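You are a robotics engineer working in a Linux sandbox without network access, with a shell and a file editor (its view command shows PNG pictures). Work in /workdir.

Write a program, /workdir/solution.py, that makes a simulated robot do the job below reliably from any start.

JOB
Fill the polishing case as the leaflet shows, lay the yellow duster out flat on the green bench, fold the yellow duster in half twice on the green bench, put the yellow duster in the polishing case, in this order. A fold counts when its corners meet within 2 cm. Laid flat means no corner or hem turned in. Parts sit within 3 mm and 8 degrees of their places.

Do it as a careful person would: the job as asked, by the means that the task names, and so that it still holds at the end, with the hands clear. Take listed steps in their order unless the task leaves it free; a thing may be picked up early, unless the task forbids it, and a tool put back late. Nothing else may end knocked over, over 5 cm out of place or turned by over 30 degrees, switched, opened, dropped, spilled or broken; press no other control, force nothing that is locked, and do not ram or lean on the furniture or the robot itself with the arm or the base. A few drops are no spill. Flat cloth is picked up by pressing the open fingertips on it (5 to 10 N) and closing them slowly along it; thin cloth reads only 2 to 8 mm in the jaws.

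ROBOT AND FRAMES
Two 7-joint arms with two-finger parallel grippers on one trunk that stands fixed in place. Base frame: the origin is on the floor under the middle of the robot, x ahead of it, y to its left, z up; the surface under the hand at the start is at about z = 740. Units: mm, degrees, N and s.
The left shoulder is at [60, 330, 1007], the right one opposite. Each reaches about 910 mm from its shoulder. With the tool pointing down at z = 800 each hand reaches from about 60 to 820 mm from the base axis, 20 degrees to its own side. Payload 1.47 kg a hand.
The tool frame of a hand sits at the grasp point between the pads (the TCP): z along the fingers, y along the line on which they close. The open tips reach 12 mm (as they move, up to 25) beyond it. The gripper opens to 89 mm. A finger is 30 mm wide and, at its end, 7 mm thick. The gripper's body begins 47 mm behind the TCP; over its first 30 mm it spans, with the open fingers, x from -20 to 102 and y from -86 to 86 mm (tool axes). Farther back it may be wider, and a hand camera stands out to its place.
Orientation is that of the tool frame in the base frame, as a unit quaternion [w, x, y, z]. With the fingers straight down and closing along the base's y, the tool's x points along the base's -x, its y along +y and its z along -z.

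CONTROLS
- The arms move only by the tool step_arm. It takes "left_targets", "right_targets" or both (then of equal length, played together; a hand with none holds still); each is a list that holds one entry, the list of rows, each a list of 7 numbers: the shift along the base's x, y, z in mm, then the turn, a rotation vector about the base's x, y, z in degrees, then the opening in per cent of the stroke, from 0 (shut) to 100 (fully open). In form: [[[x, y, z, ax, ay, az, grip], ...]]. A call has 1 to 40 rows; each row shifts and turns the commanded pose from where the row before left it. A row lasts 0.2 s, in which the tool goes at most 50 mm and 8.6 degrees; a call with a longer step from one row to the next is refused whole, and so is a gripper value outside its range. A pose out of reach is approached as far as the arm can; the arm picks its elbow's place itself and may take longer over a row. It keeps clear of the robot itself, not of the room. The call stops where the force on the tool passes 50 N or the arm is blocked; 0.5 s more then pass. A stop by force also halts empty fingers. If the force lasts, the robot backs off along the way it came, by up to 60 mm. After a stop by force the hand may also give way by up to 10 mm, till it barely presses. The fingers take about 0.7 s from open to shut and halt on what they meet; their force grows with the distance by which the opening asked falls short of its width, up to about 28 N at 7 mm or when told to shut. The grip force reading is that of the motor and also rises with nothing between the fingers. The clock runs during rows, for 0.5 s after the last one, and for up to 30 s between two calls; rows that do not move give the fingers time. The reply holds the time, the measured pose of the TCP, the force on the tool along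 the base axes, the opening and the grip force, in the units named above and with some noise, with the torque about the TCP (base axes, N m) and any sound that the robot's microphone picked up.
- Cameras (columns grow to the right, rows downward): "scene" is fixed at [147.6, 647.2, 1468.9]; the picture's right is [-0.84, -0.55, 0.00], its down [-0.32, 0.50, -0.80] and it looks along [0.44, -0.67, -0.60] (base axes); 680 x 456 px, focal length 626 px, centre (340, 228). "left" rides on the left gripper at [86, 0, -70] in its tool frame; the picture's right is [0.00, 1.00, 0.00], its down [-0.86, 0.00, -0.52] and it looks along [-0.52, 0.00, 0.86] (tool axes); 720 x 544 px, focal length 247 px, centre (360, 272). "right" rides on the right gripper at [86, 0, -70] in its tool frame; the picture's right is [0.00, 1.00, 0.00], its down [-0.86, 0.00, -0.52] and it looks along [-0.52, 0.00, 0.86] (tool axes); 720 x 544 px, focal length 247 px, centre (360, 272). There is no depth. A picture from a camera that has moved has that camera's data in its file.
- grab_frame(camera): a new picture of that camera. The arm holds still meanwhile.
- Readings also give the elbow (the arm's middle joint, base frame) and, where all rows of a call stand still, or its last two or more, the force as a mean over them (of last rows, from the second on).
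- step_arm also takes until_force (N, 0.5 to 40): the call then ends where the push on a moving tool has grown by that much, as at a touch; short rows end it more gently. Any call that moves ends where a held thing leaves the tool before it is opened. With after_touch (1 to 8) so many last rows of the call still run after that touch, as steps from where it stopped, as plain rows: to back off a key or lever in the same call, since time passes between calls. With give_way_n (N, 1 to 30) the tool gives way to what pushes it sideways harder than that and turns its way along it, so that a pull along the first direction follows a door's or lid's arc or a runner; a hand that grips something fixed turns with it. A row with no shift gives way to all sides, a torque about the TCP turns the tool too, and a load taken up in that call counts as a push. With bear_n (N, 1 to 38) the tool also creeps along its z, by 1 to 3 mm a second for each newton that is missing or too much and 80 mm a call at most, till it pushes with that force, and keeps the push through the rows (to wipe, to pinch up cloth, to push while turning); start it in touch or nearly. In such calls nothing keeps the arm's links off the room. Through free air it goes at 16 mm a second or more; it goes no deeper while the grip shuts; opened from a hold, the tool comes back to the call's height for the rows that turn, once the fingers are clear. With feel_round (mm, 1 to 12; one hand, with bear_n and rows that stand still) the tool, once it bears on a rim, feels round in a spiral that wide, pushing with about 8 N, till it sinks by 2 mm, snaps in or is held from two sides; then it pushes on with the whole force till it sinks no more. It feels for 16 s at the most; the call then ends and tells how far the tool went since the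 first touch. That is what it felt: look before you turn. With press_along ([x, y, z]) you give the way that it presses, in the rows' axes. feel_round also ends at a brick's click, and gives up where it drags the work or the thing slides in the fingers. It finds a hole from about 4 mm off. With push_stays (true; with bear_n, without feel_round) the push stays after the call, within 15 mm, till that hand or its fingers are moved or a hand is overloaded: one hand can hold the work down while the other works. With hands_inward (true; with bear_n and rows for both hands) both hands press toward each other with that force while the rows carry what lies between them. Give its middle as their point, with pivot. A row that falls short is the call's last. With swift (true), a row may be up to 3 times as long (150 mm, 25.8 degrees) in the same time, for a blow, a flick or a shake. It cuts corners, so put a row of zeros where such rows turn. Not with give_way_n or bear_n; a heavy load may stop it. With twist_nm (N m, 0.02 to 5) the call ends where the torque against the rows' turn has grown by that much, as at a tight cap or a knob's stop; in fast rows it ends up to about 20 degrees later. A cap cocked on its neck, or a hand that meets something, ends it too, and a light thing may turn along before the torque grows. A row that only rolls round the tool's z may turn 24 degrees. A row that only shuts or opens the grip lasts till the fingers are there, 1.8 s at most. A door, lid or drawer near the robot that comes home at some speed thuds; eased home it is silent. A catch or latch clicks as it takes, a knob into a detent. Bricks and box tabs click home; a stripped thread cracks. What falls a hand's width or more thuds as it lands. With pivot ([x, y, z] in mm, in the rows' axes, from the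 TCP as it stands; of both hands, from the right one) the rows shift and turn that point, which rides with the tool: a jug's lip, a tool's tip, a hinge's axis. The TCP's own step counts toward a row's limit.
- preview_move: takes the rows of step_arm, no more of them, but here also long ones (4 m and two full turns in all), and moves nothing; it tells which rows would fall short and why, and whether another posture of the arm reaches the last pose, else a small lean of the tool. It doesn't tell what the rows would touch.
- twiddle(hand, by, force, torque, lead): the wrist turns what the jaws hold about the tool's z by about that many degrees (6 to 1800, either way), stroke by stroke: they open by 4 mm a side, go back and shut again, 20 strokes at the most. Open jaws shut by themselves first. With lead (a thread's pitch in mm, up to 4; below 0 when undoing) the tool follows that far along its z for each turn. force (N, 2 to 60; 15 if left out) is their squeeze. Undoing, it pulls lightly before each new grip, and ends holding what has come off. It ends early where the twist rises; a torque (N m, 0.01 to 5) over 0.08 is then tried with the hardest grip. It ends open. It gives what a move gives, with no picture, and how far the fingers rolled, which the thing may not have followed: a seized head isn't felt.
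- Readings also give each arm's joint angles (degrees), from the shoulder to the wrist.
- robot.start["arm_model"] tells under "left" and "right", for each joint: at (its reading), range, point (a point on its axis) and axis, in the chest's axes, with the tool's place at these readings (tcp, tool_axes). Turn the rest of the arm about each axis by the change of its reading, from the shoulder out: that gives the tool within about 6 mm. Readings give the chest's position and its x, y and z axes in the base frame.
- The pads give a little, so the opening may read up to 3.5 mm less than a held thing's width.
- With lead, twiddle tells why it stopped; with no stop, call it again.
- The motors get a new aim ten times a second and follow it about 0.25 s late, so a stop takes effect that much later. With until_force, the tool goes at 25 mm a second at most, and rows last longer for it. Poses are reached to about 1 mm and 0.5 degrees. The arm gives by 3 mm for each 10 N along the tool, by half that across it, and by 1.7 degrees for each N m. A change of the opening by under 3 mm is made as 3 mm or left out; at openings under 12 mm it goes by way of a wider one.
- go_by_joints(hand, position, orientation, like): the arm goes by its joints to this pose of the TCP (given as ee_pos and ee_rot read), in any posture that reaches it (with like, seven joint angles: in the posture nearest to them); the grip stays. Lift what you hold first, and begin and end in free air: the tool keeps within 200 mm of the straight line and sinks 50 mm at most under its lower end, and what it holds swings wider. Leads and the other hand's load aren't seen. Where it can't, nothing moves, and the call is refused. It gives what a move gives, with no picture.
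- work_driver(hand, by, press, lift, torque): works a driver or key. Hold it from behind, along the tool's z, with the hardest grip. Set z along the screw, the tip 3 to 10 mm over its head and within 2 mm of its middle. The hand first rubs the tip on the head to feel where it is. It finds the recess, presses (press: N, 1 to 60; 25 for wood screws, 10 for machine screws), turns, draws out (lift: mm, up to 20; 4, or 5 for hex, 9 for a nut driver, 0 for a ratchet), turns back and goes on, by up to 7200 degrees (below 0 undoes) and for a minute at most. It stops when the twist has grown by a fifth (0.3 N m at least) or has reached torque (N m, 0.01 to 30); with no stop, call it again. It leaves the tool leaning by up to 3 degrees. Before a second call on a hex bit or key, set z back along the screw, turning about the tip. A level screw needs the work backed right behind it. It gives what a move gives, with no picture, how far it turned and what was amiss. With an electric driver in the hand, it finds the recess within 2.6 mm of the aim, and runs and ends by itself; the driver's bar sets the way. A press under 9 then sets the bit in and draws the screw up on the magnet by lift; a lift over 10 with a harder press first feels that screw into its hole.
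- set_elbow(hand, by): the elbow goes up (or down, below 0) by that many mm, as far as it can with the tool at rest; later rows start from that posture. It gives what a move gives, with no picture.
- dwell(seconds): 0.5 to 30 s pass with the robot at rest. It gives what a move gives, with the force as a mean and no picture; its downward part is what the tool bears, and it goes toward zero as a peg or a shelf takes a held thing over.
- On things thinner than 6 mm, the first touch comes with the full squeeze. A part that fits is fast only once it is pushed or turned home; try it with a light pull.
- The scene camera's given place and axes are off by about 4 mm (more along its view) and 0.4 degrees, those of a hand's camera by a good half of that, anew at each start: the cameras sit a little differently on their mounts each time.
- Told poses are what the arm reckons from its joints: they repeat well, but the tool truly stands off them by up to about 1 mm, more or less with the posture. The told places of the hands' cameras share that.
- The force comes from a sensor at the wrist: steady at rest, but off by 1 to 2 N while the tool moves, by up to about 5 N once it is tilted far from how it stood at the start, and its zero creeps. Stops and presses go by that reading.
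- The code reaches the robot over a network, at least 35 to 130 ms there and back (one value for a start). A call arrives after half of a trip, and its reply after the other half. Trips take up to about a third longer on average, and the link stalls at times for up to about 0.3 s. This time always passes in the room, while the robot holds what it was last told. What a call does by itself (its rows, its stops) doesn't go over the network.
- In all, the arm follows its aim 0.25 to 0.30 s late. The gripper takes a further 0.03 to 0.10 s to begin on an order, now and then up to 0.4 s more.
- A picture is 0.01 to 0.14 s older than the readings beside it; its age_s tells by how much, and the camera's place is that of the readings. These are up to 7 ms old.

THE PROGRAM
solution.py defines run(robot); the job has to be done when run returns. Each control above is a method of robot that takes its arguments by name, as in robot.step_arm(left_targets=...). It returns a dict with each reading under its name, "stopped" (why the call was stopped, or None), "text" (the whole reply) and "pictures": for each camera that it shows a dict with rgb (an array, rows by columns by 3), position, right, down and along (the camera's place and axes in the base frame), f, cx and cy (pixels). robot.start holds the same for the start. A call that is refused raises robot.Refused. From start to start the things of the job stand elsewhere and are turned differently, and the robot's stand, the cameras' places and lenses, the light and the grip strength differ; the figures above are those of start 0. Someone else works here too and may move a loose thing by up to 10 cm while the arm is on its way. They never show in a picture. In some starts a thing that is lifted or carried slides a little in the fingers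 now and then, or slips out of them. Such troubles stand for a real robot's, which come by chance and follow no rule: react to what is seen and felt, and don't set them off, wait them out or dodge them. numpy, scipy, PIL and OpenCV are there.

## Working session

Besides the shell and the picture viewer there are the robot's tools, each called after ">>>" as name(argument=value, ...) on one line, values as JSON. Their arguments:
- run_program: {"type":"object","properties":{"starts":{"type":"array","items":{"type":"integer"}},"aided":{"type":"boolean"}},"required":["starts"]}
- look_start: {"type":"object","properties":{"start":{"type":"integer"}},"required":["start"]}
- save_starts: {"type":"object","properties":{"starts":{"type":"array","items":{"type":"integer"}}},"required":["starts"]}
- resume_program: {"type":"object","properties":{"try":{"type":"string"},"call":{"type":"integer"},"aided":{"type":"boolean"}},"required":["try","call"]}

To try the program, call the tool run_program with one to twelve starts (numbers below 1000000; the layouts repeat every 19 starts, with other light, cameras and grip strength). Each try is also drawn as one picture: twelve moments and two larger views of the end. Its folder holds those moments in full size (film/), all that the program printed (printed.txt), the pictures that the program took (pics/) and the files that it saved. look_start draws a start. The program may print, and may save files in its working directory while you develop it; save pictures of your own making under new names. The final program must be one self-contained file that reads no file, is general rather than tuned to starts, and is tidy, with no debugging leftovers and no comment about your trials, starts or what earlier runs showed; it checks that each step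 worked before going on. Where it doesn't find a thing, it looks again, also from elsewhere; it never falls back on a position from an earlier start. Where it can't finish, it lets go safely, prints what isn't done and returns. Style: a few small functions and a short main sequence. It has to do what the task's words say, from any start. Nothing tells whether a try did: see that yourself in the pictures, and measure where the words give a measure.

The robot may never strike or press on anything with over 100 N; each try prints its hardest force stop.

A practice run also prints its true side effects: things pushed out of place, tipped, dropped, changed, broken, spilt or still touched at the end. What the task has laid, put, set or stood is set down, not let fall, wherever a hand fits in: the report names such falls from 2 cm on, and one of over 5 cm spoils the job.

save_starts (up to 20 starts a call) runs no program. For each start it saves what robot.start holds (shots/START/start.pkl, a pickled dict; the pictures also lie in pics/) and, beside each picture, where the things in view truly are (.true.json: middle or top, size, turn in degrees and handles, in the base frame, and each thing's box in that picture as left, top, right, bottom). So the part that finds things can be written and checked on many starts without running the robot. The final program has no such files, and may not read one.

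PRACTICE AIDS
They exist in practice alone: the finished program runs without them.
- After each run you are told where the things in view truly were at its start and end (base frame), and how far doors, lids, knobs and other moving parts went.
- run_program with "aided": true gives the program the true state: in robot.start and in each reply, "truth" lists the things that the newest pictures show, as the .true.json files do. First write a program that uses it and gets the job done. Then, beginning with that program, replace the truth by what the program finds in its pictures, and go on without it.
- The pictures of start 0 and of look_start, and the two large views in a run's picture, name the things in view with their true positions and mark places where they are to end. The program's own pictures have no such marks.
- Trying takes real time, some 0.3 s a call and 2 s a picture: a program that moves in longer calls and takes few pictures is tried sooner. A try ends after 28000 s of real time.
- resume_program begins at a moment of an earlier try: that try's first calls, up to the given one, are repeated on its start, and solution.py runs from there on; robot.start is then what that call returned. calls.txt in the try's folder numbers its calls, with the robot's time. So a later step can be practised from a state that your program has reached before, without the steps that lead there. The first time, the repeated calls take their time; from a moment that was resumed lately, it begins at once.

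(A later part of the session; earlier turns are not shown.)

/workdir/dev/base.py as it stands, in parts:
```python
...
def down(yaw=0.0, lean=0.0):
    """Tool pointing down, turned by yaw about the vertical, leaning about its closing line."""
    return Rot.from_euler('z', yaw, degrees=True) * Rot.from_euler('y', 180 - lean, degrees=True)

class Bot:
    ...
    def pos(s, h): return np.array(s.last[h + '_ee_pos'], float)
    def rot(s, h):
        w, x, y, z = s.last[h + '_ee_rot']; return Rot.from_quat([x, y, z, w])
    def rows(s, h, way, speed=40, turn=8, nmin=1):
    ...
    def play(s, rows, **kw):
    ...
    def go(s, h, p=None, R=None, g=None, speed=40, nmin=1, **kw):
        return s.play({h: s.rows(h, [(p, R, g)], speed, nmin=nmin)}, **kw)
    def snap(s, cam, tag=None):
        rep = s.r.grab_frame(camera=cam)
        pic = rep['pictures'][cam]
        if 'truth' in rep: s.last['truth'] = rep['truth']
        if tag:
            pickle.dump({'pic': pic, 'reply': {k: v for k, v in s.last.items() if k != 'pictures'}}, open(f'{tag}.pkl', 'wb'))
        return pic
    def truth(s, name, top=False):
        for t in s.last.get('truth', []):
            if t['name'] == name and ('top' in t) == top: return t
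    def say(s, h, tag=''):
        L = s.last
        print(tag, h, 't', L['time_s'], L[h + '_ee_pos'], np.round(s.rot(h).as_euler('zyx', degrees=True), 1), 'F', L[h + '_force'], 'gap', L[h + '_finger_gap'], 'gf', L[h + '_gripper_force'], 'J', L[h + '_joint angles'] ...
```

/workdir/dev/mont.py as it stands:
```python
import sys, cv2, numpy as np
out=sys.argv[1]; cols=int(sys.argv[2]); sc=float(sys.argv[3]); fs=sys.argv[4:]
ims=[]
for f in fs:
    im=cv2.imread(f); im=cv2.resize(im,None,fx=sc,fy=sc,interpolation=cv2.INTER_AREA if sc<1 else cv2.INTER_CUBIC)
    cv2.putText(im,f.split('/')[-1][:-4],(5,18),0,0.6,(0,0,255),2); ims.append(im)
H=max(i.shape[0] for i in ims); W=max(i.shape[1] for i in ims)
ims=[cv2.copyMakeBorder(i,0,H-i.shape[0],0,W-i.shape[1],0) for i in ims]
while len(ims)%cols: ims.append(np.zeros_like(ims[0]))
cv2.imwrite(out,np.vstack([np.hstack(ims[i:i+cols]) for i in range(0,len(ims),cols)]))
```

>>> run_program(starts=[9], aided=true)

```text
start 9: the program ran to its end; ended at 14 s after 10 calls; force stops 0; side effects: none; picture: runs/004_start9/film.png
truly, at the start (base frame, mm): white compound bar middle [448.0, -257.0, 783.0], turned -87.0 degrees; red compound bar middle [393.0, -157.0, 783.0], turned -35.0 degrees; blue compound bar middle [405.0, -292.0, 783.0], turned -54.0 degrees; hard buffing wheel middle [395.0, -387.0, 762.0], turned -78.0 degrees; yellow duster middle [701.0, 299.0, 753.0], its own corners [[593.0, 216.0, 741.0], [810.0, 234.0, 741.0], [796.0, 390.0, 741.0], [596.0, 377.0, 741.0]], 40% lying open; green bench top [745.0, -192.0, 740.0], turned -90.0 degrees; polishing case top [584.0, -217.0, 758.0], turned -90.0 degrees; polishing board middle [542.0, -265.0, 746.0], turned -90.0 degrees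; polishing case middle [584.0, -265.0, 779.0], turned -90.0 degrees
truly, at the end (base frame, mm): white compound bar middle [448.0, -257.0, 783.0], turned -87.0 degrees; red compound bar middle [393.0, -157.0, 783.0], turned -35.0 degrees; blue compound bar middle [405.0, -292.0, 783.0], turned -54.0 degrees; hard buffing wheel middle [395.0, -387.0, 762.0], turned -78.0 degrees; yellow duster middle [615.0, 194.0, 743.0], its own corners [[459.0, 40.0, 741.0], [756.0, 87.0, 741.0], [775.0, 314.0, 741.0], [478.0, 339.0, 741.0]], 91% lying open; green bench top [745.0, -192.0, 740.0], turned -90.0 degrees; polishing case top [584.0, -217.0, 758.0], turned -90.0 degrees; polishing board middle [542.0, -265.0, 746.0], turned -90.0 degrees; polishing case middle [584.0, -265.0, 779.0], turned -90.0 degrees
   cloth [[593, 216, 741], [810, 234, 741], [796, 390, 741], [596, 377, 741]] open 0.4 top 785.0 sides [218. 157. 200. 161.] {'centre': [701.0, 299.0, 753.0]}
 left t 3.3 [613.9, 237.6, 775.7] [135.    0.  179.9] F [-0.4, 0.0, 0.1] gap 0.0 gf 22.3 J [25.1, 33.5, -17.3, 105.9, 14.2, 42.7, -135.0]
STOP stopped in row 8 (left hand): the force on the tool changed by as much as was asked; the commanded pose now lies on the row's line, as far along as the tool got
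touch left t 5.6 [614.6, 236.9, 764.8] [135.    0.  179.9] F [0.0, 0.2, 0.8] gap 0.0 gf 22.6 J [26.3, 35.1, -18.5, 105.8, 16.1, 41.6, -136.2]
time_s: 5.6
left_ee_pos: [614.6, 236.9, 764.8]
left_ee_rot: [0.0, -0.383, 0.924, -0.001]
left_force: [0.0, 0.2, 0.8]
left_wrist_torque: [-0.02, -0.03, 0.0]
left_finger_gap: 0.0
left_gripper_force: 22.6
left_joint angles: [26.3, 35.1, -18.5, 105.8, 16.1, 41.6, -136.2]
left_elbow: [254.8, 252.2, 1217.
   cloth [[593, 216, 741], [810, 234, 741], [796, 390, 741], [596, 377, 741]] open 0.4 top 785.0 sides [218. 157. 200. 161.] {'centre': [701.0, 298.0, 753.0]}
slid left t 10.9 [478.8, 59.6, 764.7] [135.    0.2 179.8] F [0.3, 0.9, 3.6] gap 0.0 gf 22.5 J [47.0, 24.7, -14.2, 122.2, 10.6, 33.9, -109.7]
20.77612829208374
   cloth [[458, 39, 740], [756, 87, 741], [775, 314, 741], [477, 339, 741]] open 0.91 top 762.0 sides [302. 228. 299. 301.] {'centre': [615.0, 194.0, 743.0]}
   cloth [[459, 40, 741], [756, 87, 741], [775, 314, 741], [478, 339, 741]] open 0.91 top 762.0 sides [301. 228. 298. 300.] {'centre': [615.0, 194.0, 743.0]}
26.583009719848633
```

```bash
cd /workdir; python3 dev/mont.py dev/a.png 2 1 $(ls runs/004_start9/pics/*.png | grep -v 000_)
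```

```text
(no output)
```

View /workdir/dev/a.png

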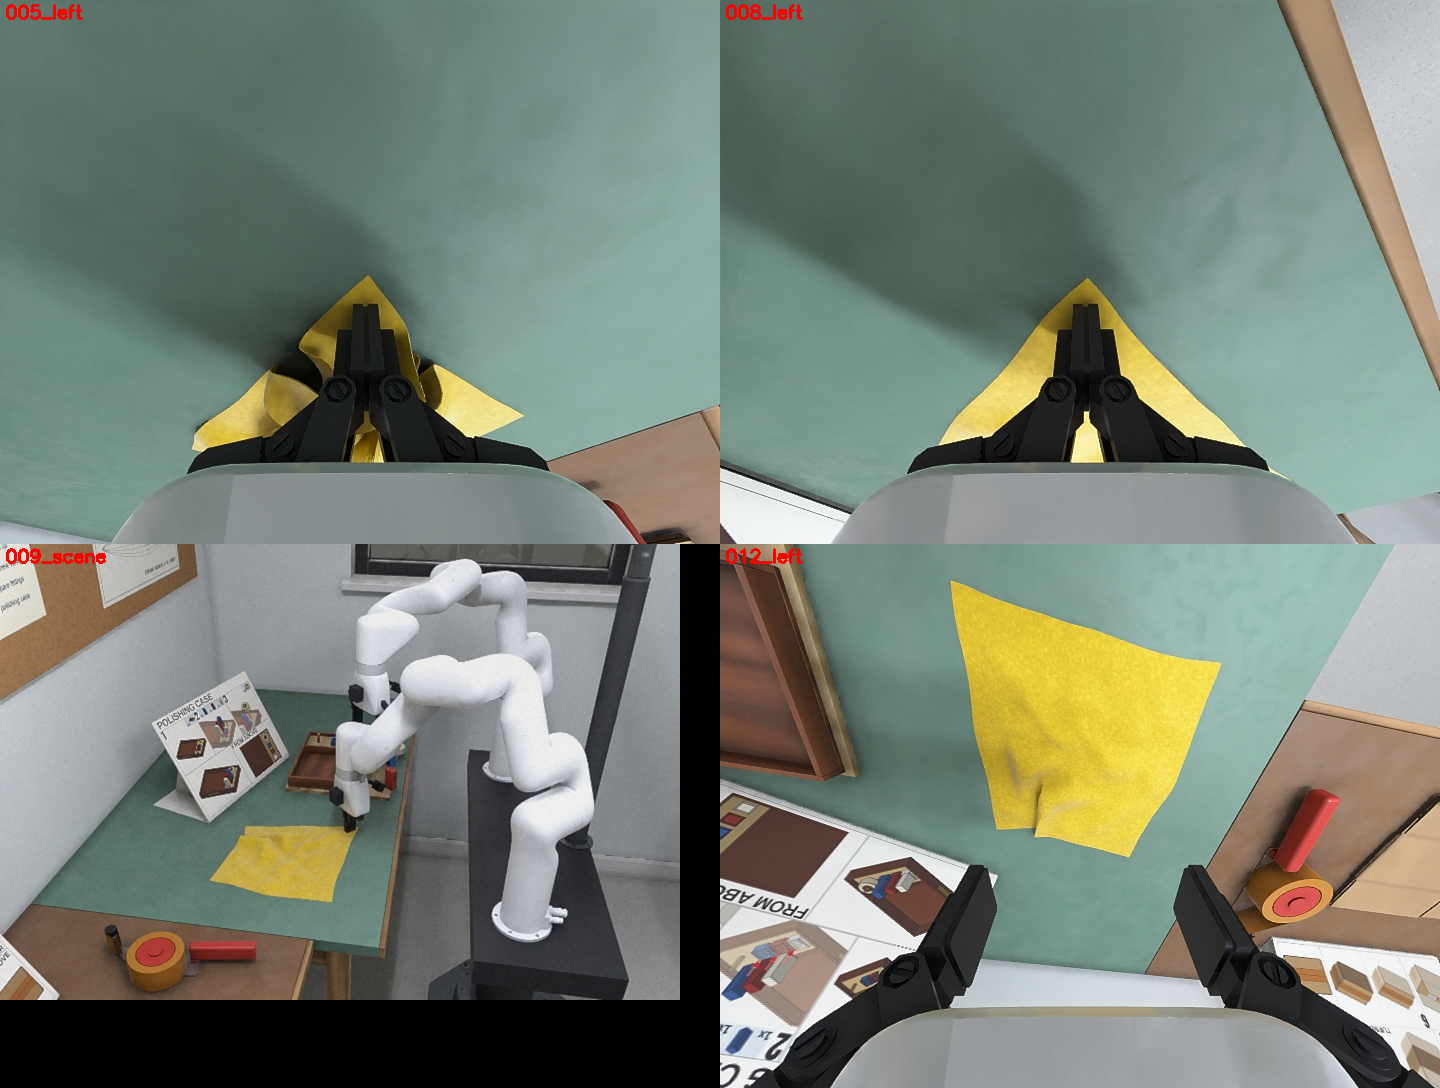

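```bash
cd /workdir; cat > dev/cl.py <<'EOF'
def cloth(b, tag=''):
    t = b.truth('yellow duster')
    if t:
        c = np.array(t['own_corners']); print('   cloth', tag, c.astype(int).tolist(), 'open', t['lies_open'], 'top', t['top_z'], 'sides', np.round(np.linalg.norm(c - np.roll(c, -1, 0), axis=1)), {k:v for k,v in t.items() if k not in('own_corners','corners','lies_open','top_z','name','centre')})
        return c
def P(p, z): return [p[0], p[1], z]
def both(b, ways, speed=40, nmin=1, **kw):
    """Each hand's way as a list of waypoints; the legs are played together."""
    hs = list(ways); rows = {h: [] for h in hs}; st = {h: (b.pos(h), b.rot(h)) for h in hs}
    for i in range(len(ways[hs[0]])):
        leg = {}
        for h in hs:
            q, Q, g = ways[h][i]; p, R = st[h]
            q = p if q is None else np.array(q, float); Q = R if Q is None else Q
            leg[h] = (q - p, (Q * R.inv()).as_rotvec(degrees=True), b.grip[h], b.grip[h] if g is None else g); st[h] = (q, Q); b.grip[h] = leg[h][3]
        n = max(nmin, *[int(np.ceil(max(np.linalg.norm(d) / speed, np.linalg.norm(v) / 8))) for d, v, _, _ in leg.values()])
        for h, (d, v, g0, g1) in leg.items():
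            rows[h] += [[float(x) for x in (*(d / n), *(v / n), g0 + (g1 - g0) * (k + 1) / n)] for k in range(n)]
    return b.play(rows, **kw)
def unit(v): v = np.array(v, float); return v / np.linalg.norm(v)
EOF
cat > dev/e3.py <<'EOF'
def run(robot):
    b = Bot(robot)
    c = cloth(b)
    x0, y0 = 385, -30
    T = np.array([[x0, y0], [x0 + 300, y0], [x0 + 300, y0 + 300], [x0, y0 + 300]], float)
    U = np.array([[1, 1], [-1, 1], [-1, -1], [1, -1]]) * 21.
    p = c[0, :2] + U[0]
    both(b, {'left': [(P(p, 850), down(45), 0), (P(p, 768), None, None)], 'right': [([450, -150, 1000], down(45), 0), (None, None, None)]})
    b.go('left', nmin=3, bear_n=4); b.say('left')
    b.go('left', P(T[0] + U[0] + [60, 40], b.pos('left')[2]), speed=15, bear_n=4); b.say('left', 'slid')
    b.go('left', P(b.pos('left'), 800)); b.snap('scene'); c = cloth(b)
    pl, pr = c[3, :2] + U[3], c[0, :2] + U[0]
    b.go('left', P(pl, 800), down(45))
    both(b, {'left': [(P(pl, 800), None, 0), (P(pl, 768), None, None)], 'right': [(P(pr, 850), down(45), 0), (P(pr, 768), None, None)]})
    both(b, {h: [(None, None, None)] for h in ('left', 'right')}, nmin=3, bear_n=4); b.say('left'); b.say('right')
    both(b, {'left': [(P(T[3] + U[3], b.pos('left')[2]), None, None)], 'right': [(P(T[0] + U[0], b.pos('right')[2]), None, None)]}, speed=15, bear_n=4); b.say('left'); b.say('right')
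    both(b, {h: [(P(b.pos(h), 800), None, None)] for h in ('left', 'right')})
    b.snap('scene'); c = cloth(b)
    pl, pr = c[2, :2] + U[2], c[1, :2] + U[1]
    both(b, {'left': [(P(pl, 800), None, 0), (P(pl, 768), None, None)], 'right': [(P(pr, 800), None, 0), (P(pr, 768), None, None)]})
    both(b, {h: [(None, None, None)] for h in ('left', 'right')}, nmin=3, bear_n=4); b.say('left'); b.say('right')
    both(b, {'left': [(P(T[2] + U[2], b.pos('left')[2]), None, None)], 'right': [(P(T[1] + U[1], b.pos('right')[2]), None, None)]}, speed=10, bear_n=4); b.say('left'); b.say('right')
    both(b, {h: [(P(b.pos(h), 800), None, None)] for h in ('left', 'right')})
    b.snap('scene'); c = cloth(b)
    both(b, {'left': [([560, 150, 1000], down(10), 100)], 'right': [([500, -150, 950], down(10), 100)]})
    b.snap('left'); cloth(b)
EOF
cat dev/base.py dev/cl.py dev/e3.py > solution.py
```

```text
(no output)
```

>>> run_program(starts=[9], aided=true)

```text
start 9: the program ran to its end; ended at 26 s after 18 calls; force stops 0; side effects: none; picture: runs/005_start9/film.png
truly, at the start (base frame, mm): white compound bar middle [448.0, -257.0, 783.0], turned -87.0 degrees; red compound bar middle [393.0, -157.0, 783.0], turned -35.0 degrees; blue compound bar middle [405.0, -292.0, 783.0], turned -54.0 degrees; hard buffing wheel middle [395.0, -387.0, 762.0], turned -78.0 degrees; yellow duster middle [701.0, 299.0, 753.0], its own corners [[593.0, 216.0, 741.0], [810.0, 234.0, 741.0], [796.0, 390.0, 741.0], [596.0, 377.0, 741.0]], 40% lying open; green bench top [745.0, -192.0, 740.0], turned -90.0 degrees; polishing case top [584.0, -217.0, 758.0], turned -90.0 degrees; polishing board middle [542.0, -265.0, 746.0], turned -90.0 degrees; polishing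 case middle [584.0, -265.0, 779.0], turned -90.0 degrees
truly, at the end (base frame, mm): white compound bar middle [448.0, -257.0, 783.0], turned -87.0 degrees; red compound bar middle [393.0, -157.0, 783.0], turned -35.0 degrees; blue compound bar middle [405.0, -292.0, 783.0], turned -54.0 degrees; hard buffing wheel middle [395.0, -387.0, 762.0], turned -78.0 degrees; yellow duster middle [539.0, 131.0, 741.0], its own corners [[386.0, -30.0, 741.0], [684.0, -12.0, 741.0], [684.0, 280.0, 741.0], [385.0, 269.0, 741.0]], 100% lying open; green bench top [745.0, -192.0, 740.0], turned -90.0 degrees; polishing case top [584.0, -217.0, 758.0], turned -90.0 degrees; polishing board middle [542.0, -265.0, 746.0], turned -90.0 degrees; polishing case middle [584.0, -265.0, 779.0], turned -90.0 degrees; polishing leaflet middle [885.0, -139.0, 873.0], turned -107.0 degrees
   cloth  [[593, 216, 741], [810, 234, 741], [796, 390, 741], [596, 377, 741]] open 0.4 top 785.0 sides [218. 157. 200. 161.] {}
 left t 3.9 [614.4, 237.4, 764.7] [ 134.8    0.2 -179.8] F [-0.5, 0.3, 3.1] gap 0.0 gf 21.7 J [26.4, 35.0, -18.6, 106.0, 15.8, 41.4, -135.8]
slid left t 7.9 [467.2, 31.1, 765.0] [ 134.8    0.3 -179.9] F [0.8, 0.6, 3.6] gap 0.0 gf 21.7 J [49.6, 25.6, -13.3, 120.6, 9.7, 34.6, -105.2]
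   cloth  [[447, 11, 741], [745, 29, 741], [748, 315, 741], [455, 309, 741]] open 0.99 top 754.0 sides [299. 286. 293. 298.] {}
 left t 14.8 [476.8, 288.6, 765.0] [ 1.352e+02 -1.000e-01  1.800e+02] F [-1.5, 0.4, 4.7] gap 0.0 gf 22.0 J [30.3, 14.3, -23.4, 139.4, 12.2, 28.0, -138.5]
 right t 14.8 [468.2, 32.2, 765.3] [ 1.350e+02  1.000e-01 -1.796e+02] F [-0.4, -0.9, 4.7] gap 0.0 gf 22.3 J [167.7, -56.5, -115.6, 106.3, -60.3, 59.7, -147.1]
 left t 16.7 [407.3, 248.9, 765.1] [1.352e+02 1.000e-01 1.799e+02] F [0.5, 0.1, 4.0] gap 0.0 gf 22.4 J [36.7, 4.5, -22.8, 152.6, 4.4, 23.2, -125.2]
 right t 16.7 [406.4, -8.5, 765.6] [ 134.8    0.3 -179.5] F [0.8, 0.5, 3.7] gap 0.0 gf 23.2 J [156.9, -50.5, -110.5, 123.5, -62.4, 54.4, -141.1]
   cloth  [[386, -30, 741], [684, -12, 741], [684, 280, 741], [385, 269, 741]] open 1.0 top 750.0 sides [299. 292. 299. 299.] {}
 left t 21.2 [662.3, 258.4, 794.6] [ 1.352e+02 -1.000e-01  1.800e+02] F [-0.1, -0.3, 0.0] gap 0.0 gf 21.4 J [22.1, 39.5, -18.9, 92.6, 15.4, 50.7, -137.8]
 right t 21.2 [648.2, 7.4, 793.6] [ 1.350e+02 -1.000e-01 -1.799e+02] F [0.0, -0.4, -0.3] gap 0.0 gf 22.9 J [175.6, -84.0, -93.9, 61.3, -82.6, 89.5, -168.4]
 left t 22.5 [664.0, 249.1, 788.8] [ 1.352e+02 -1.000e-01  1.800e+02] F [-0.1, -0.1, 0.0] gap 0.0 gf 22.1 J [22.5, 40.4, -18.4, 91.9, 15.5, 50.3, -137.0]
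 right t 22.5 [663.5, -8.9, 788.0] [ 1.350e+02 -1.000e-01 -1.799e+02] F [0.2, -0.1, 0.0] gap 0.0 gf 22.8 J [175.4, -84.5, -94.4, 58.7, -82.8, 89.2, -171.3]
   cloth  [[386, -30, 741], [684, -12, 741], [684, 280, 741], [385, 269, 741]] open 1.0 top 750.0 sides [299. 292. 299. 299.] {}
   cloth  [[386, -30, 741], [684, -12, 741], [684, 280, 741], [385, 269, 741]] open 1.0 top 750.0 sides [299. 292. 299. 299.] {}
```

```bash
cd /workdir; python3 dev/mont.py dev/a.png 2 1 $(ls runs/005_start9/pics/*.png | grep -v 000_); cat runs/005_start9/calls.txt | tr '\n' ';'
```

```text
1 2.6 s step_arm;2 3.9 s step_arm;3 7.9 s step_arm;4 8.8 s step_arm;5 8.9 s grab_frame;6 11.0 s step_arm;7 13.6 s step_arm;8 14.8 s step_arm;9 16.7 s step_arm;10 17.7 s step_arm;11 17.8 s grab_frame;12 20.0 s step_arm;13 21.2 s step_arm;14 22.5 s step_arm;15 23.3 s step_arm;16 23.4 s grab_frame;17 25.7 s step_arm;18 25.8 s grab_frame;
```

View /workdir/dev/a.png

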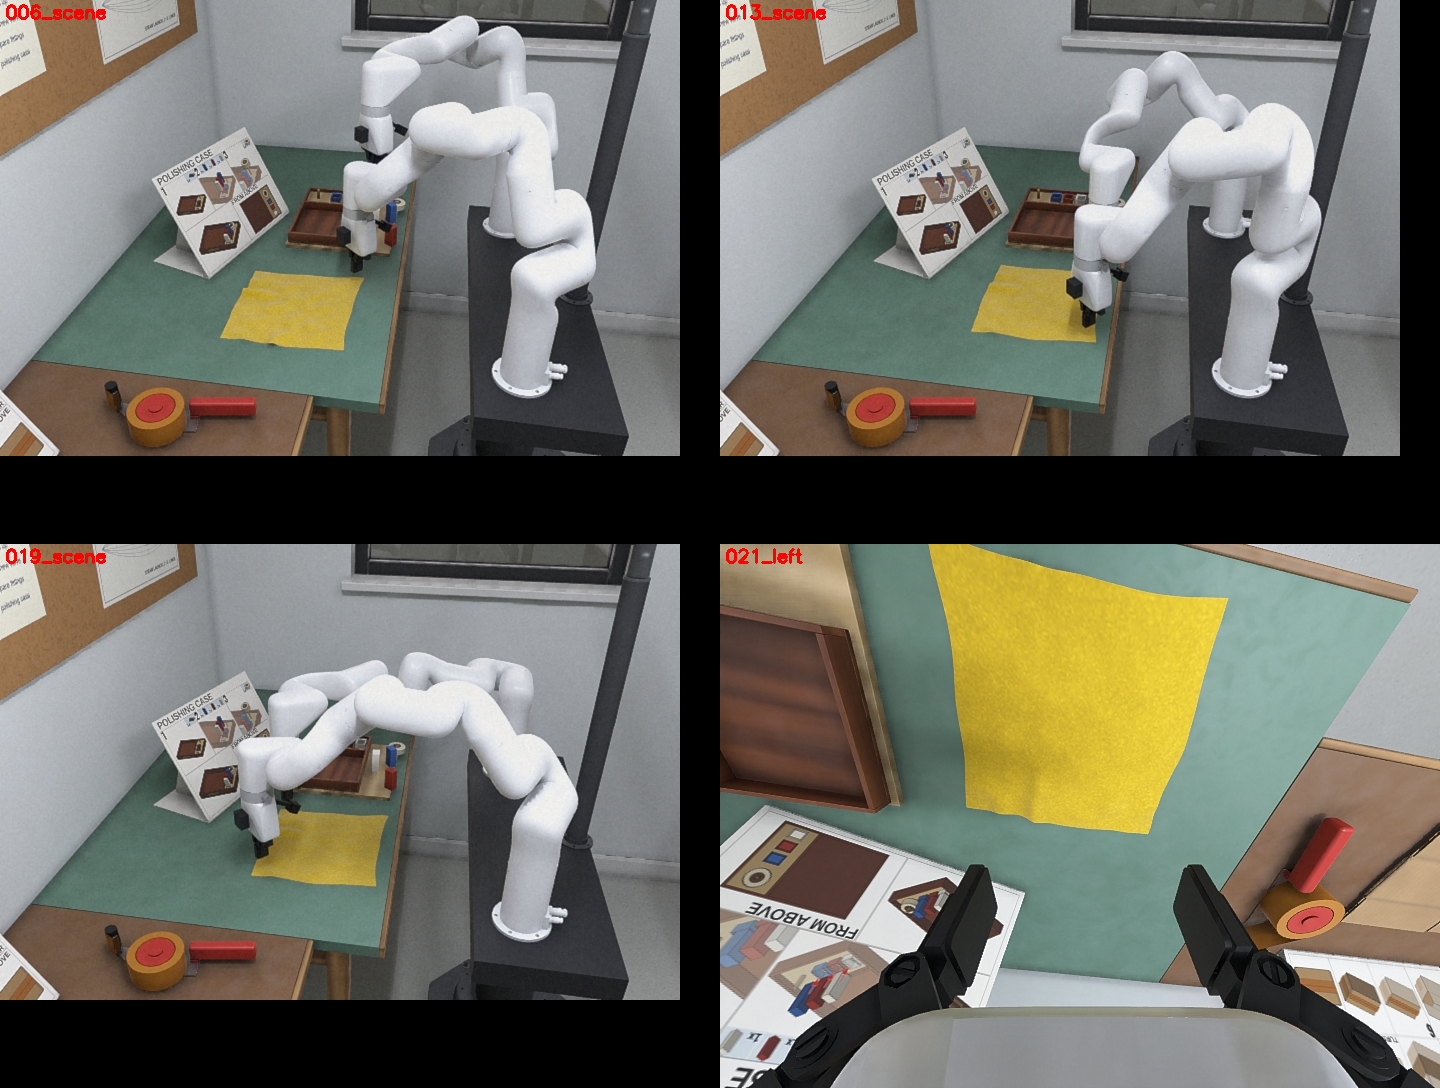

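```bash
cd /workdir; cat >> dev/cl.py <<'EOF'
def posture(b, h, p, yaw):
    s = 1 if h == 'right' else -1
    a = np.degrees(np.arctan2(p[1] + s * 330, p[0] - 60))
    like = [s * a, 10, 0, 110, 0, 65, s * (180 - (yaw - a) % 360)]
    x, y, z, w = down(yaw).as_quat()
    b.last = b.r.go_by_joints(hand=h, position=[float(v) for v in p], orientation=[float(v) for v in (w, x, y, z)], like=[float(v) for v in like])
    b.say(h, 'posture')
HS = ('left', 'right')
def press(b, n=4, hs=HS):
    both(b, {h: [(None, None, None)] for h in hs}, nmin=3, bear_n=n)
def lift(b, z=800, hs=HS):
    both(b, {h: [(P(b.pos(h), z), None, None)] for h in hs})
EOF
cat > dev/e3.py <<'EOF'
def run(robot):
    b = Bot(robot)
    c = cloth(b)
    x0, y0 = 385, -30
    T = np.array([[x0, y0], [x0 + 300, y0], [x0 + 300, y0 + 300], [x0, y0 + 300]], float)
    U = np.array([[1, 1], [-1, 1], [-1, -1], [1, -1]]) * 21.
    p = c[0, :2] + U[0]
    posture(b, 'right', [500, -200, 1000], 90)
    posture(b, 'left', [520, 250, 1000], 270)
    both(b, {'left': [(P(p, 850), down(270), 0), (P(p, 768), None, None)], 'right': [([500, -200, 1000], down(90), 0), (None, None, None)]})
    b.go('left', nmin=3, bear_n=4); b.say('left')
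    b.go('left', P(T[0] + U[0] + [60, 40], b.pos('left')[2]), speed=15, bear_n=4); b.say('left', 'slid')
    b.go('left', P(b.pos('left'), 800)); b.snap('scene'); c = cloth(b)
    pl, pr = c[3, :2] + U[3], c[0, :2] + U[0]
    b.go('left', P(pl, 800))
    both(b, {'left': [(P(pl, 800), None, 0), (P(pl, 768), None, None)], 'right': [(P(pr, 850), None, 0), (P(pr, 768), None, None)]})
    press(b); b.say('left'); b.say('right')
    both(b, {'left': [(P(T[3] + U[3], b.pos('left')[2]), None, None)], 'right': [(P(T[0] + U[0], b.pos('right')[2]), None, None)]}, speed=15, bear_n=4); b.say('left'); b.say('right')
    lift(b)
    b.snap('scene'); c = cloth(b)
    pl, pr = c[2, :2] + U[2], c[1, :2] + U[1]
    both(b, {'left': [(P(pl, 800), None, 0), (P(pl, 768), None, None)], 'right': [(P(pr, 800), None, 0), (P(pr, 768), None, None)]}); print(b.last['text'][-400:])
    press(b); b.say('left'); b.say('right')
    both(b, {'left': [(P(T[2] + U[2], b.pos('left')[2]), None, None)], 'right': [(P(T[1] + U[1], b.pos('right')[2]), None, None)]}, speed=10, bear_n=4); b.say('left'); b.say('right')
    lift(b)
    b.snap('scene'); c = cloth(b)
    both(b, {'left': [([540, 150, 1000], None, 100)], 'right': [([500, -150, 950], None, 100)]})
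    b.snap('left'); cloth(b)
EOF
cat dev/base.py dev/cl.py dev/e3.py > solution.py
```

```text
(no output)
```

>>> run_program(starts=[9], aided=true)

```text
start 9: the program ran to its end; ended at 39 s after 20 calls; force stops 0; side effects: none; picture: runs/006_start9/film.png
truly, at the start (base frame, mm): white compound bar middle [448.0, -257.0, 783.0], turned -87.0 degrees; red compound bar middle [393.0, -157.0, 783.0], turned -35.0 degrees; blue compound bar middle [405.0, -292.0, 783.0], turned -54.0 degrees; hard buffing wheel middle [395.0, -387.0, 762.0], turned -78.0 degrees; yellow duster middle [701.0, 299.0, 753.0], its own corners [[593.0, 216.0, 741.0], [810.0, 234.0, 741.0], [796.0, 390.0, 741.0], [596.0, 377.0, 741.0]], 40% lying open; green bench top [745.0, -192.0, 740.0], turned -90.0 degrees; polishing case top [584.0, -217.0, 758.0], turned -90.0 degrees; polishing board middle [542.0, -265.0, 746.0], turned -90.0 degrees; polishing case middle [584.0, -265.0, 779.0], turned -90.0 degrees
truly, at the end (base frame, mm): white compound bar middle [448.0, -257.0, 783.0], turned -87.0 degrees; red compound bar middle [393.0, -157.0, 783.0], turned -35.0 degrees; blue compound bar middle [405.0, -292.0, 783.0], turned -54.0 degrees; hard buffing wheel middle [395.0, -387.0, 762.0], turned -78.0 degrees; yellow duster middle [541.0, 123.0, 741.0], its own corners [[384.0, -32.0, 741.0], [683.0, -30.0, 741.0], [687.0, 272.0, 741.0], [391.0, 266.0, 741.0]], 100% lying open; green bench top [745.0, -192.0, 740.0], turned -90.0 degrees; polishing case top [584.0, -217.0, 758.0], turned -90.0 degrees; polishing board middle [542.0, -265.0, 746.0], turned -90.0 degrees; polishing case middle [584.0, -265.0, 779.0], turned -90.0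 degrees; polishing leaflet middle [885.0, -139.0, 873.0], turned -107.0 degrees
6.7, 114.9, -0.6, 68.3, 107.1]
posture left t 11.4 [520.2, 249.9, 999.7] [-90.   0. 180.] F [-0.4, -0.2, 0.2] gap 88.8 gf 0.0 J [16.3, -1.6, -6.4, 113.4, -0.2, 68.3, 100.0]
 left t 14.9 [614.2, 237.0, 764.7] [-8.980e+01  1.000e-01 -1.798e+02] F [-0.2, 0.2, 1.9] gap 0.0 gf 22.8 J [9.9, 33.4, -0.4, 106.3, 0.0, 40.2, 99.5]
slid left t 18.9 [467.6, 32.2, 764.7] [ -90.2    0.3 -179.8] F [0.9, 0.7, 4.1] gap 0.0 gf 22.3 J [33.8, 25.0, 2.5, 120.7, -2.4, 34.2, 128.1]
   cloth  [[447, 11, 741], [745, 34, 741], [756, 305, 741], [460, 310, 741]] open 0.97 top 760.0 sides [299. 271. 296. 299.] {}
 left t 26.2 [481.5, 288.5, 764.8] [-9.000e+01 -1.000e-01  1.799e+02] F [-1.2, -0.2, 3.7] gap 0.0 gf 22.8 J [12.8, 13.9, -6.8, 138.6, 3.7, 27.8, 92.8]
 right t 26.2 [468.2, 32.8, 766.0] [  89.8    0.2 -179.7] F [-0.4, -0.4, 4.6] gap 0.0 gf 22.9 J [38.1, 30.8, 3.7, 110.8, -2.9, 38.1, 133.3]
 left t 28.0 [407.7, 248.5, 765.0] [-90.    0.2 179.9] F [0.7, 0.2, 3.7] gap 0.0 gf 23.1 J [18.3, 4.2, -5.0, 152.5, 1.1, 23.1, 102.3]
 right t 28.0 [407.4, -8.9, 765.8] [  89.8    0.4 -179.6] F [0.7, 0.5, 4.3] gap 0.0 gf 22.8 J [38.8, 20.2, 3.9, 128.5, -2.6, 30.7, 134.3]
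   cloth  [[387, -31, 741], [685, -11, 741], [683, 281, 741], [385, 269, 741]] open 1.0 top 750.0 sides [299. 292. 298. 300.] {}
orque: [0.01, 0.03, 0.0]
right_finger_gap: 0.0
right_gripper_force: 22.6
right_joint angles: [29.2, 59.6, 0.2, 58.7, -0.1, 61.6, 119.1]
right_elbow: [304.0, -194.0, 1110.0]
left joints allow a turn about the tool's z of: [300.0, -110.0]
right joints allow a turn about the tool's z of: [60.0, -310.0]
chest position: [-0.2, 0.1, 1006.9]
chest axes: [[1.0, 0.0, 0.0], [0.0, 1.0, 0.0], [0.0, 0.0, 1.0]]
 left t 33.3 [662.9, 260.1, 764.5] [-90.   -0.2 180. ] F [-1.3, 0.2, 4.0] gap 0.0 gf 22.2 J [11.5, 41.1, -5.9, 93.2, 5.4, 46.1, 93.3]
 right t 33.3 [665.2, 10.6, 765.7] [  89.8    0.2 -179.7] F [-0.9, -0.8, 3.4] gap 0.0 gf 22.5 J [29.2, 59.9, 0.2, 58.9, -0.1, 61.0, 119.1]
 left t 34.3 [664.8, 249.6, 764.6] [-9.020e+01  1.000e-01 -1.799e+02] F [-0.3, 1.0, 3.1] gap 0.0 gf 22.9 J [12.4, 41.6, -5.9, 92.2, 5.3, 46.5, 94.4]
 right t 34.3 [663.9, -7.4, 766.0] [  89.7    0.2 -179.6] F [0.3, 0.8, 3.3] gap 0.0 gf 22.1 J [28.0, 56.9, 0.1, 64.3, 0.1, 58.4, 117.7]
   cloth  [[384, -32, 741], [683, -30, 741], [687, 272, 741], [391, 266, 741]] open 1.0 top 745.0 sides [299. 302. 296. 298.] {}
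   cloth  [[384, -32, 741], [683, -30, 741], [687, 272, 741], [391, 266, 741]] open 1.0 top 745.0 sides [299. 302. 296. 298.] {}
```

```bash
cd /workdir; cat > dev/e4.py <<'EOF'
def run(robot):
    b = Bot(robot)
    b.snap('left'); c = cloth(b)
    G = 30; inset = 25; side = 18
    pl, pr = c[2, :2] + [-inset, -side], c[1, :2] + [-inset, side]
    b.go('left', P(pl, 900))
    both(b, {'left': [(P(pl, 800), down(270), G / .888), (P(pl, 768), None, None)], 'right': [(P(pr, 830), down(90), G / .888), (P(pr, 768), None, None)]})
    press(b, 7); b.say('left'); b.say('right'); b.snap('left')
    both(b, {h: [(None, None, 0)] for h in HS}, nmin=10, bear_n=7); b.say('left'); b.say('right'); b.snap('left'); b.snap('scene'); cloth(b)
    lift(b, 790); b.say('left'); b.say('right'); b.snap('left'); b.snap('right'); cloth(b)
    ql, qr = c[3, :2] + [15, -side], c[0, :2] + [15, side]
    def arc(p, q, ts): return [(P(p + (q - p) * (1 - np.cos(np.pi * t)) / 2, 775 + 100 * np.sin(np.pi * t)), None, None) for t in ts]
    both(b, {'left': arc(pl, ql, np.linspace(0.1, .5, 5)), 'right': arc(pr, qr, np.linspace(0.1, .5, 5))}, speed=20)
    b.snap('left'); b.snap('scene'); cloth(b)
    both(b, {'left': arc(pl, ql, np.linspace(0.6, 1, 5)), 'right': arc(pr, qr, np.linspace(0.6, 1, 5))}, speed=20)
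    b.say('left'); b.say('right'); b.snap('left'); b.snap('scene'); cloth(b)
    both(b, {h: [(None, None, 30)] for h in HS}, nmin=4); b.snap('left'); cloth(b)
    lift(b, 830); b.snap('left'); cloth(b)
    both(b, {'left': [([470, 150, 950], None, 100)], 'right': [([500, -150, 950], None, 100)]})
    b.snap('left'); cloth(b)
EOF
cat dev/base.py dev/cl.py dev/e4.py > solution.py
```

```text
(no output)
```

>>> resume_program(try="runs/006_start9", call=20, aided=true)

```text
start 9: the program ran to its end; ended at 68 s after 23 calls; force stops 0; side effects: none; picture: runs/007_start9/film.png
truly, at the start (base frame, mm): white compound bar middle [448.0, -257.0, 783.0], turned -87.0 degrees; red compound bar middle [393.0, -157.0, 783.0], turned -35.0 degrees; blue compound bar middle [405.0, -292.0, 783.0], turned -54.0 degrees; hard buffing wheel middle [395.0, -387.0, 762.0], turned -78.0 degrees; yellow duster middle [701.0, 299.0, 753.0], its own corners [[593.0, 216.0, 741.0], [810.0, 234.0, 741.0], [796.0, 390.0, 741.0], [596.0, 377.0, 741.0]], 40% lying open; green bench top [745.0, -192.0, 740.0], turned -90.0 degrees; polishing case top [584.0, -217.0, 758.0], turned -90.0 degrees; polishing board middle [542.0, -265.0, 746.0], turned -90.0 degrees; polishing case middle [584.0, -265.0, 779.0], turned -90.0 degrees
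truly, at the end (base frame, mm): white compound bar middle [448.0, -257.0, 783.0], turned -87.0 degrees; red compound bar middle [393.0, -157.0, 783.0], turned -35.0 degrees; blue compound bar middle [405.0, -292.0, 783.0], turned -54.0 degrees; hard buffing wheel middle [395.0, -387.0, 762.0], turned -78.0 degrees; yellow duster middle [551.0, 122.0, 741.0], its own corners [[398.0, -38.0, 741.0], [696.0, -25.0, 741.0], [694.0, 270.0, 741.0], [400.0, 263.0, 741.0]], 100% lying open; green bench top [745.0, -192.0, 740.0], turned -90.0 degrees; polishing case top [584.0, -217.0, 758.0], turned -90.0 degrees; polishing board middle [542.0, -265.0, 746.0], turned -90.0 degrees; polishing case middle [584.0, -265.0, 779.0], turned -90.0 degrees; polishing leaflet middle [885.0, -139.0, 873.0], turned -107.0 degrees
   cloth  [[384, -32, 741], [683, -30, 741], [687, 272, 741], [391, 266, 741]] open 1.0 top 745.0 sides [299. 302. 296. 298.] {}
 left t 45.4 [663.6, 254.5, 765.3] [ -90.2   -0.  -179.7] F [-2.0, 0.3, 7.3] gap 30.0 gf 1.0 J [13.2, 41.3, -7.3, 92.8, 6.3, 46.3, 93.5]
 right t 45.4 [659.0, -11.2, 766.1] [  89.8    0.2 -180. ] F [-0.6, -0.8, 6.4] gap 30.4 gf 0.6 J [28.4, 55.5, -0.6, 66.7, 0.5, 57.7, 117.6]
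 left t 54.8 [663.6, 254.2, 764.6] [ -89.9    0.3 -179.5] F [0.2, -0.6, 6.3] gap 0.0 gf 22.5 J [13.4, 41.2, -7.4, 93.1, 6.1, 45.8, 93.5]
 right t 54.8 [658.9, -10.3, 765.8] [ 90.2   0.4 179.8] F [-1.5, -0.1, 6.7] gap 0.0 gf 9.5 J [28.7, 55.5, -0.9, 66.9, 0.5, 57.4, 118.1]
   cloth  [[398, -38, 741], [696, -23, 741], [694, 270, 741], [400, 263, 741]] open 1.0 top 745.0 sides [298. 293. 294. 301.] {}
 left t 56.0 [662.3, 254.9, 785.0] [ -89.8    0.  -179.4] F [-0.2, -0.3, 0.1] gap 0.0 gf 23.2 J [13.7, 39.1, -7.8, 93.0, 5.8, 48.5, 93.7]
 right t 56.0 [657.0, -12.2, 783.2] [9.020e+01 1.000e-01 1.796e+02] F [0.3, -0.4, 0.3] gap 0.0 gf 8.6 J [28.8, 53.6, -1.1, 67.2, 0.5, 59.3, 118.1]
   cloth  [[398, -38, 741], [696, -25, 741], [694, 270, 741], [400, 263, 741]] open 1.0 top 744.0 sides [298. 295. 294. 301.] {}
   cloth  [[398, -38, 741], [696, -25, 741], [694, 270, 741], [400, 263, 741]] open 1.0 top 744.0 sides [298. 295. 294. 301.] {}
 left t 62.2 [405.7, 248.3, 774.4] [ -89.9   -0.2 -179.5] F [-0.4, 0.1, 0.5] gap 0.0 gf 22.8 J [20.3, 2.1, -6.8, 152.5, -0.5, 25.7, 103.9]
 right t 62.2 [399.4, -13.5, 775.3] [9.020e+01 1.000e-01 1.796e+02] F [-0.3, 0.3, 0.0] gap 0.0 gf 8.9 J [41.2, 17.9, 1.8, 129.7, -1.7, 32.7, 134.5]
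   cloth  [[398, -38, 741], [696, -25, 741], [694, 270, 741], [400, 263, 741]] open 1.0 top 744.0 sides [298. 295. 294. 301.] {}
   cloth  [[398, -38, 741], [696, -25, 741], [694, 270, 741], [400, 263, 741]] open 1.0 top 744.0 sides [298. 295. 294. 301.] {}
   cloth  [[398, -38, 741], [696, -25, 741], [694, 270, 741], [400, 263, 741]] open 1.0 top 744.0 sides [298. 295. 294. 301.] {}
   cloth  [[398, -38, 741], [696, -25, 741], [694, 270, 741], [400, 263, 741]] open 1.0 top 744.0 sides [298. 295. 294. 301.] {}
```

```bash
cd /workdir; ls runs/007_start9/pics/*.png | tr '\n' ' '; cat runs/007_start9/calls.txt | tail -24 | tr '\n' ';';  python3 dev/mont.py dev/a.png 2 1 $(ls runs/007_start9/pics/*.png | grep -v scene | grep -v 000_| sed -n 2,5p)
```

```text
runs/007_start9/pics/027_left.png runs/007_start9/pics/028_left.png runs/007_start9/pics/033_left.png runs/007_start9/pics/036_left.png runs/007_start9/pics/037_scene.png runs/007_start9/pics/039_left.png runs/007_start9/pics/040_right.png runs/007_start9/pics/042_left.png runs/007_start9/pics/043_scene.png runs/007_start9/pics/045_left.png runs/007_start9/pics/046_scene.png runs/007_start9/pics/048_left.png runs/007_start9/pics/050_left.png runs/007_start9/pics/053_left.png 20 39.1 s grab_frame;21 39.2 s grab_frame;22 40.9 s step_arm;23 44.1 s step_arm;24 45.4 s step_arm;25 45.5 s grab_frame;26 54.8 s step_arm;27 54.9 s grab_frame;28 55.0 s grab_frame;29 56.0 s step_arm;30 56.1 s grab_frame;31 56.3 s grab_frame;32 59.1 s step_arm;33 59.2 s grab_frame;34 59.4 s grab_frame;35 62.2 s step_arm;36 62.3 s grab_frame;37 62.5 s grab_frame;38 64.3 s step_arm;39 64.5 s grab_frame;40 65.5 s step_arm;41 65.6 s grab_frame;42 68.3 s step_arm;43 68.4 s grab_frame;
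```

View /workdir/dev/a.png

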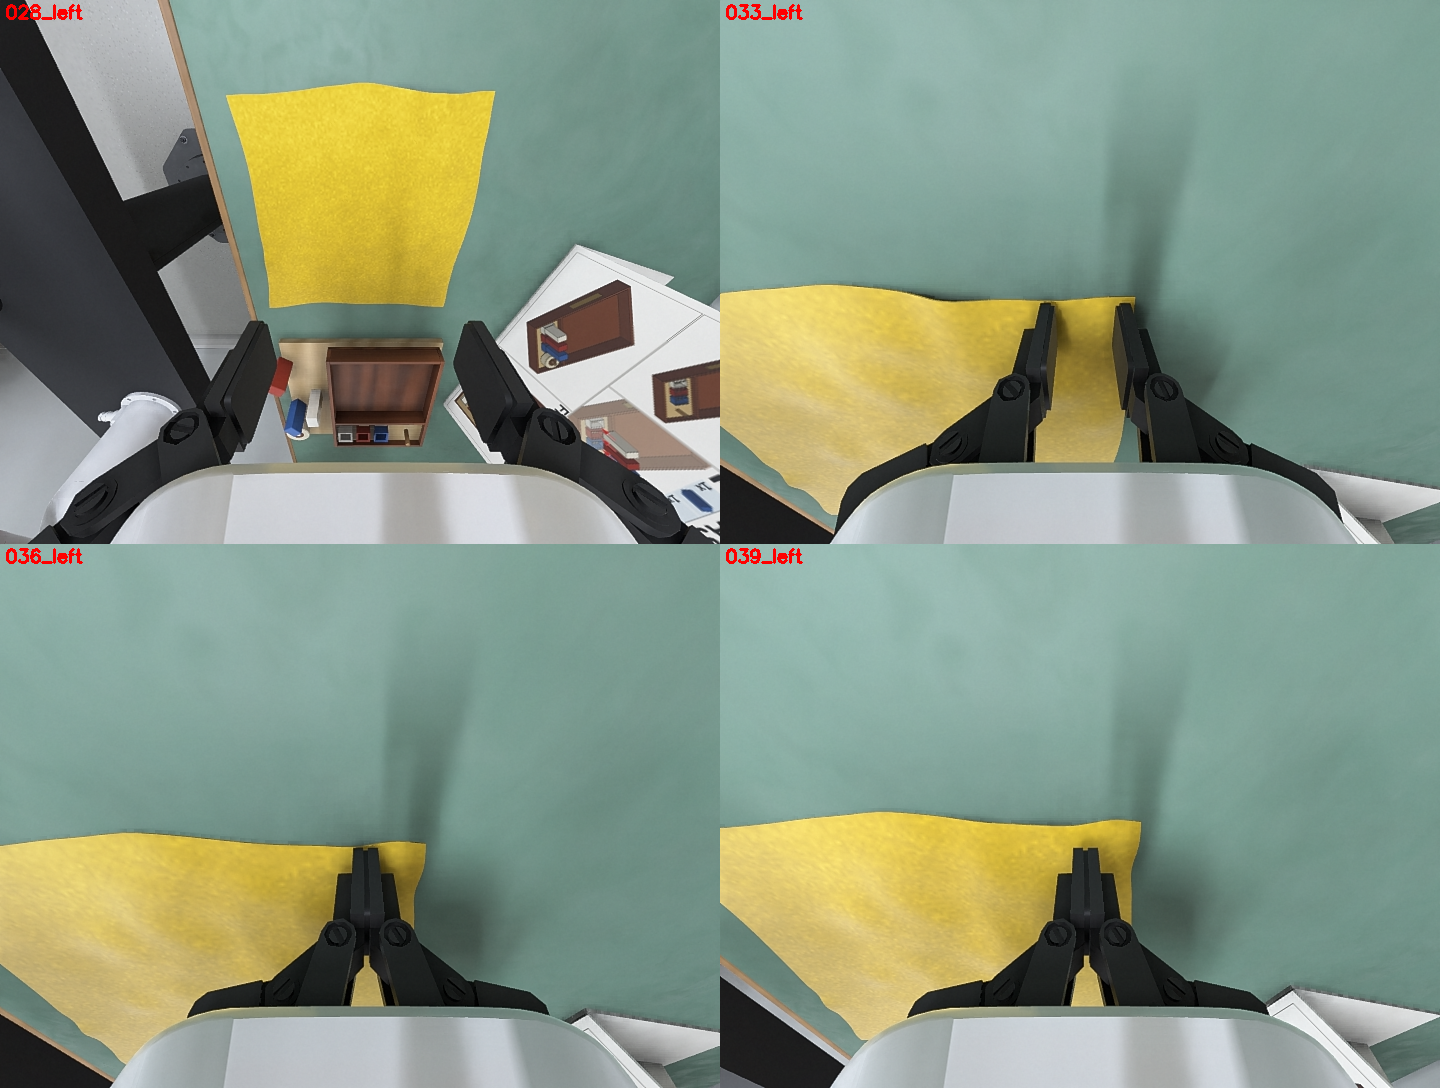

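```bash
cd /workdir; cat > dev/e4.py <<'EOF'
def run(robot):
    b = Bot(robot)
    b.snap('left'); c = cloth(b)
    GL, GR = 65, 45; side = 18
    pl, pr = c[2, :2] + [-(GL/2+10), -side], c[1, :2] + [-(GR/2+10), side]
    b.go('left', P(pl, 900))
    both(b, {'left': [(P(pl, 800), down(270), GL / .888), (P(pl, 766), None, None)], 'right': [(P(pr, 830), down(90), GR / .888), (P(pr, 768), None, None)]})
    press(b, 7); b.say('left'); b.say('right'); b.snap('left'); b.snap('right')
    both(b, {h: [(None, None, 0)] for h in HS}, nmin=10, bear_n=7); b.say('left'); b.say('right'); b.snap('left'); b.snap('right'); cloth(b)
    lift(b, 790); b.say('left'); b.say('right'); b.snap('left'); b.snap('right'); cloth(b)
EOF
cat dev/base.py dev/cl.py dev/e4.py > solution.py
cat > dev/last.sh <<'EOF'
#!/bin/bash
# usage: last.sh cols scale [sed range]
d=$(ls -d runs/* | tail -1); echo $d
python3 dev/mont.py dev/a.png $1 $2 $(ls $d/pics/*.png | grep -v 000_ | sed -n "${3:-1,\$}p")
EOF
chmod +x dev/last.sh
```

```text
(no output)
```

>>> resume_program(try="runs/006_start9", call=20, aided=true)

```text
start 9: the program ran to its end; ended at 55 s after 12 calls; force stops 0; side effects: lk duster is still touched; picture: runs/008_start9/film.png
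truly, at the start (base frame, mm): white compound bar middle [448.0, -257.0, 783.0], turned -87.0 degrees; red compound bar middle [393.0, -157.0, 783.0], turned -35.0 degrees; blue compound bar middle [405.0, -292.0, 783.0], turned -54.0 degrees; hard buffing wheel middle [395.0, -387.0, 762.0], turned -78.0 degrees; yellow duster middle [701.0, 299.0, 753.0], its own corners [[593.0, 216.0, 741.0], [810.0, 234.0, 741.0], [796.0, 390.0, 741.0], [596.0, 377.0, 741.0]], 40% lying open; green bench top [745.0, -192.0, 740.0], turned -90.0 degrees; polishing case top [584.0, -217.0, 758.0], turned -90.0 degrees; polishing board middle [542.0, -265.0, 746.0], turned -90.0 degrees; polishing case middle [584.0, -265.0, 779.0], turned -90.0 degrees
truly, at the end (base frame, mm): white compound bar middle [448.0, -257.0, 783.0], turned -87.0 degrees; red compound bar middle [393.0, -157.0, 783.0], turned -35.0 degrees; blue compound bar middle [405.0, -292.0, 783.0], turned -54.0 degrees; hard buffing wheel middle [395.0, -387.0, 762.0], turned -78.0 degrees; yellow duster middle [560.0, 124.0, 746.0], its own corners [[409.0, -30.0, 741.0], [660.0, -30.0, 743.0], [664.0, 265.0, 744.0], [419.0, 268.0, 741.0]], 87% lying open; polishing leaflet middle [885.0, -139.0, 873.0], turned -107.0 degrees; polishing board middle [542.0, -265.0, 746.0], turned -90.0 degrees; polishing case middle [584.0, -265.0, 779.0], turned -90.0 degrees; red tape gun middle [744.0, 579.0, 769.0], turned 10.0 degrees
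   cloth  [[384, -32, 741], [683, -30, 741], [687, 272, 741], [391, 266, 741]] open 1.0 top 745.0 sides [299. 302. 296. 298.] {}
 left t 45.3 [644.8, 253.4, 760.2] [ -90.2   -0.  -179.7] F [-0.9, 0.2, 3.4] gap 65.6 gf 1.0 J [13.8, 38.8, -7.3, 98.2, 6.2, 43.5, 93.7]
 right t 45.3 [651.2, -10.9, 764.9] [  89.9    0.3 -179.8] F [-0.1, -0.1, 6.4] gap 45.2 gf 0.7 J [28.6, 53.7, -0.5, 70.3, 0.5, 55.7, 117.9]
 left t 53.2 [646.3, 252.6, 765.5] [-89.8   0.2 180. ] F [-0.2, -0.3, 6.6] gap 13.6 gf 27.6 J [13.7, 38.3, -7.2, 98.2, 6.4, 43.8, 93.3]
 right t 53.2 [651.3, -10.3, 766.1] [  89.8    0.5 -180. ] F [-1.6, -0.1, 7.9] gap 2.8 gf 3.6 J [28.9, 53.7, -0.7, 70.1, 0.4, 55.8, 118.1]
   cloth  [[404, -29, 741], [668, -27, 741], [661, 271, 740], [417, 270, 741]] open 0.9 top 764.0 sides [264. 298. 244. 299.] {}
 left t 55.1 [644.5, 253.7, 783.9] [ -89.9   -0.2 -180. ] F [-0.1, -0.1, 0.1] gap 13.6 gf 27.2 J [13.9, 36.2, -7.5, 98.2, 6.1, 46.2, 93.4]
 right t 55.1 [650.7, -12.0, 784.3] [ 89.9   0.  179.8] F [0.1, 0.0, -0.1] gap 2.4 gf 2.5 J [28.9, 51.9, -0.8, 69.9, 0.5, 58.2, 118.0]
   cloth  [[409, -30, 741], [660, -30, 743], [664, 265, 744], [419, 268, 741]] open 0.87 top 777.0 sides [251. 295. 245. 298.] {}
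```

```bash
cd /workdir; dev/last.sh 2 0.8 3,8
```

```text
runs/008_start9
```

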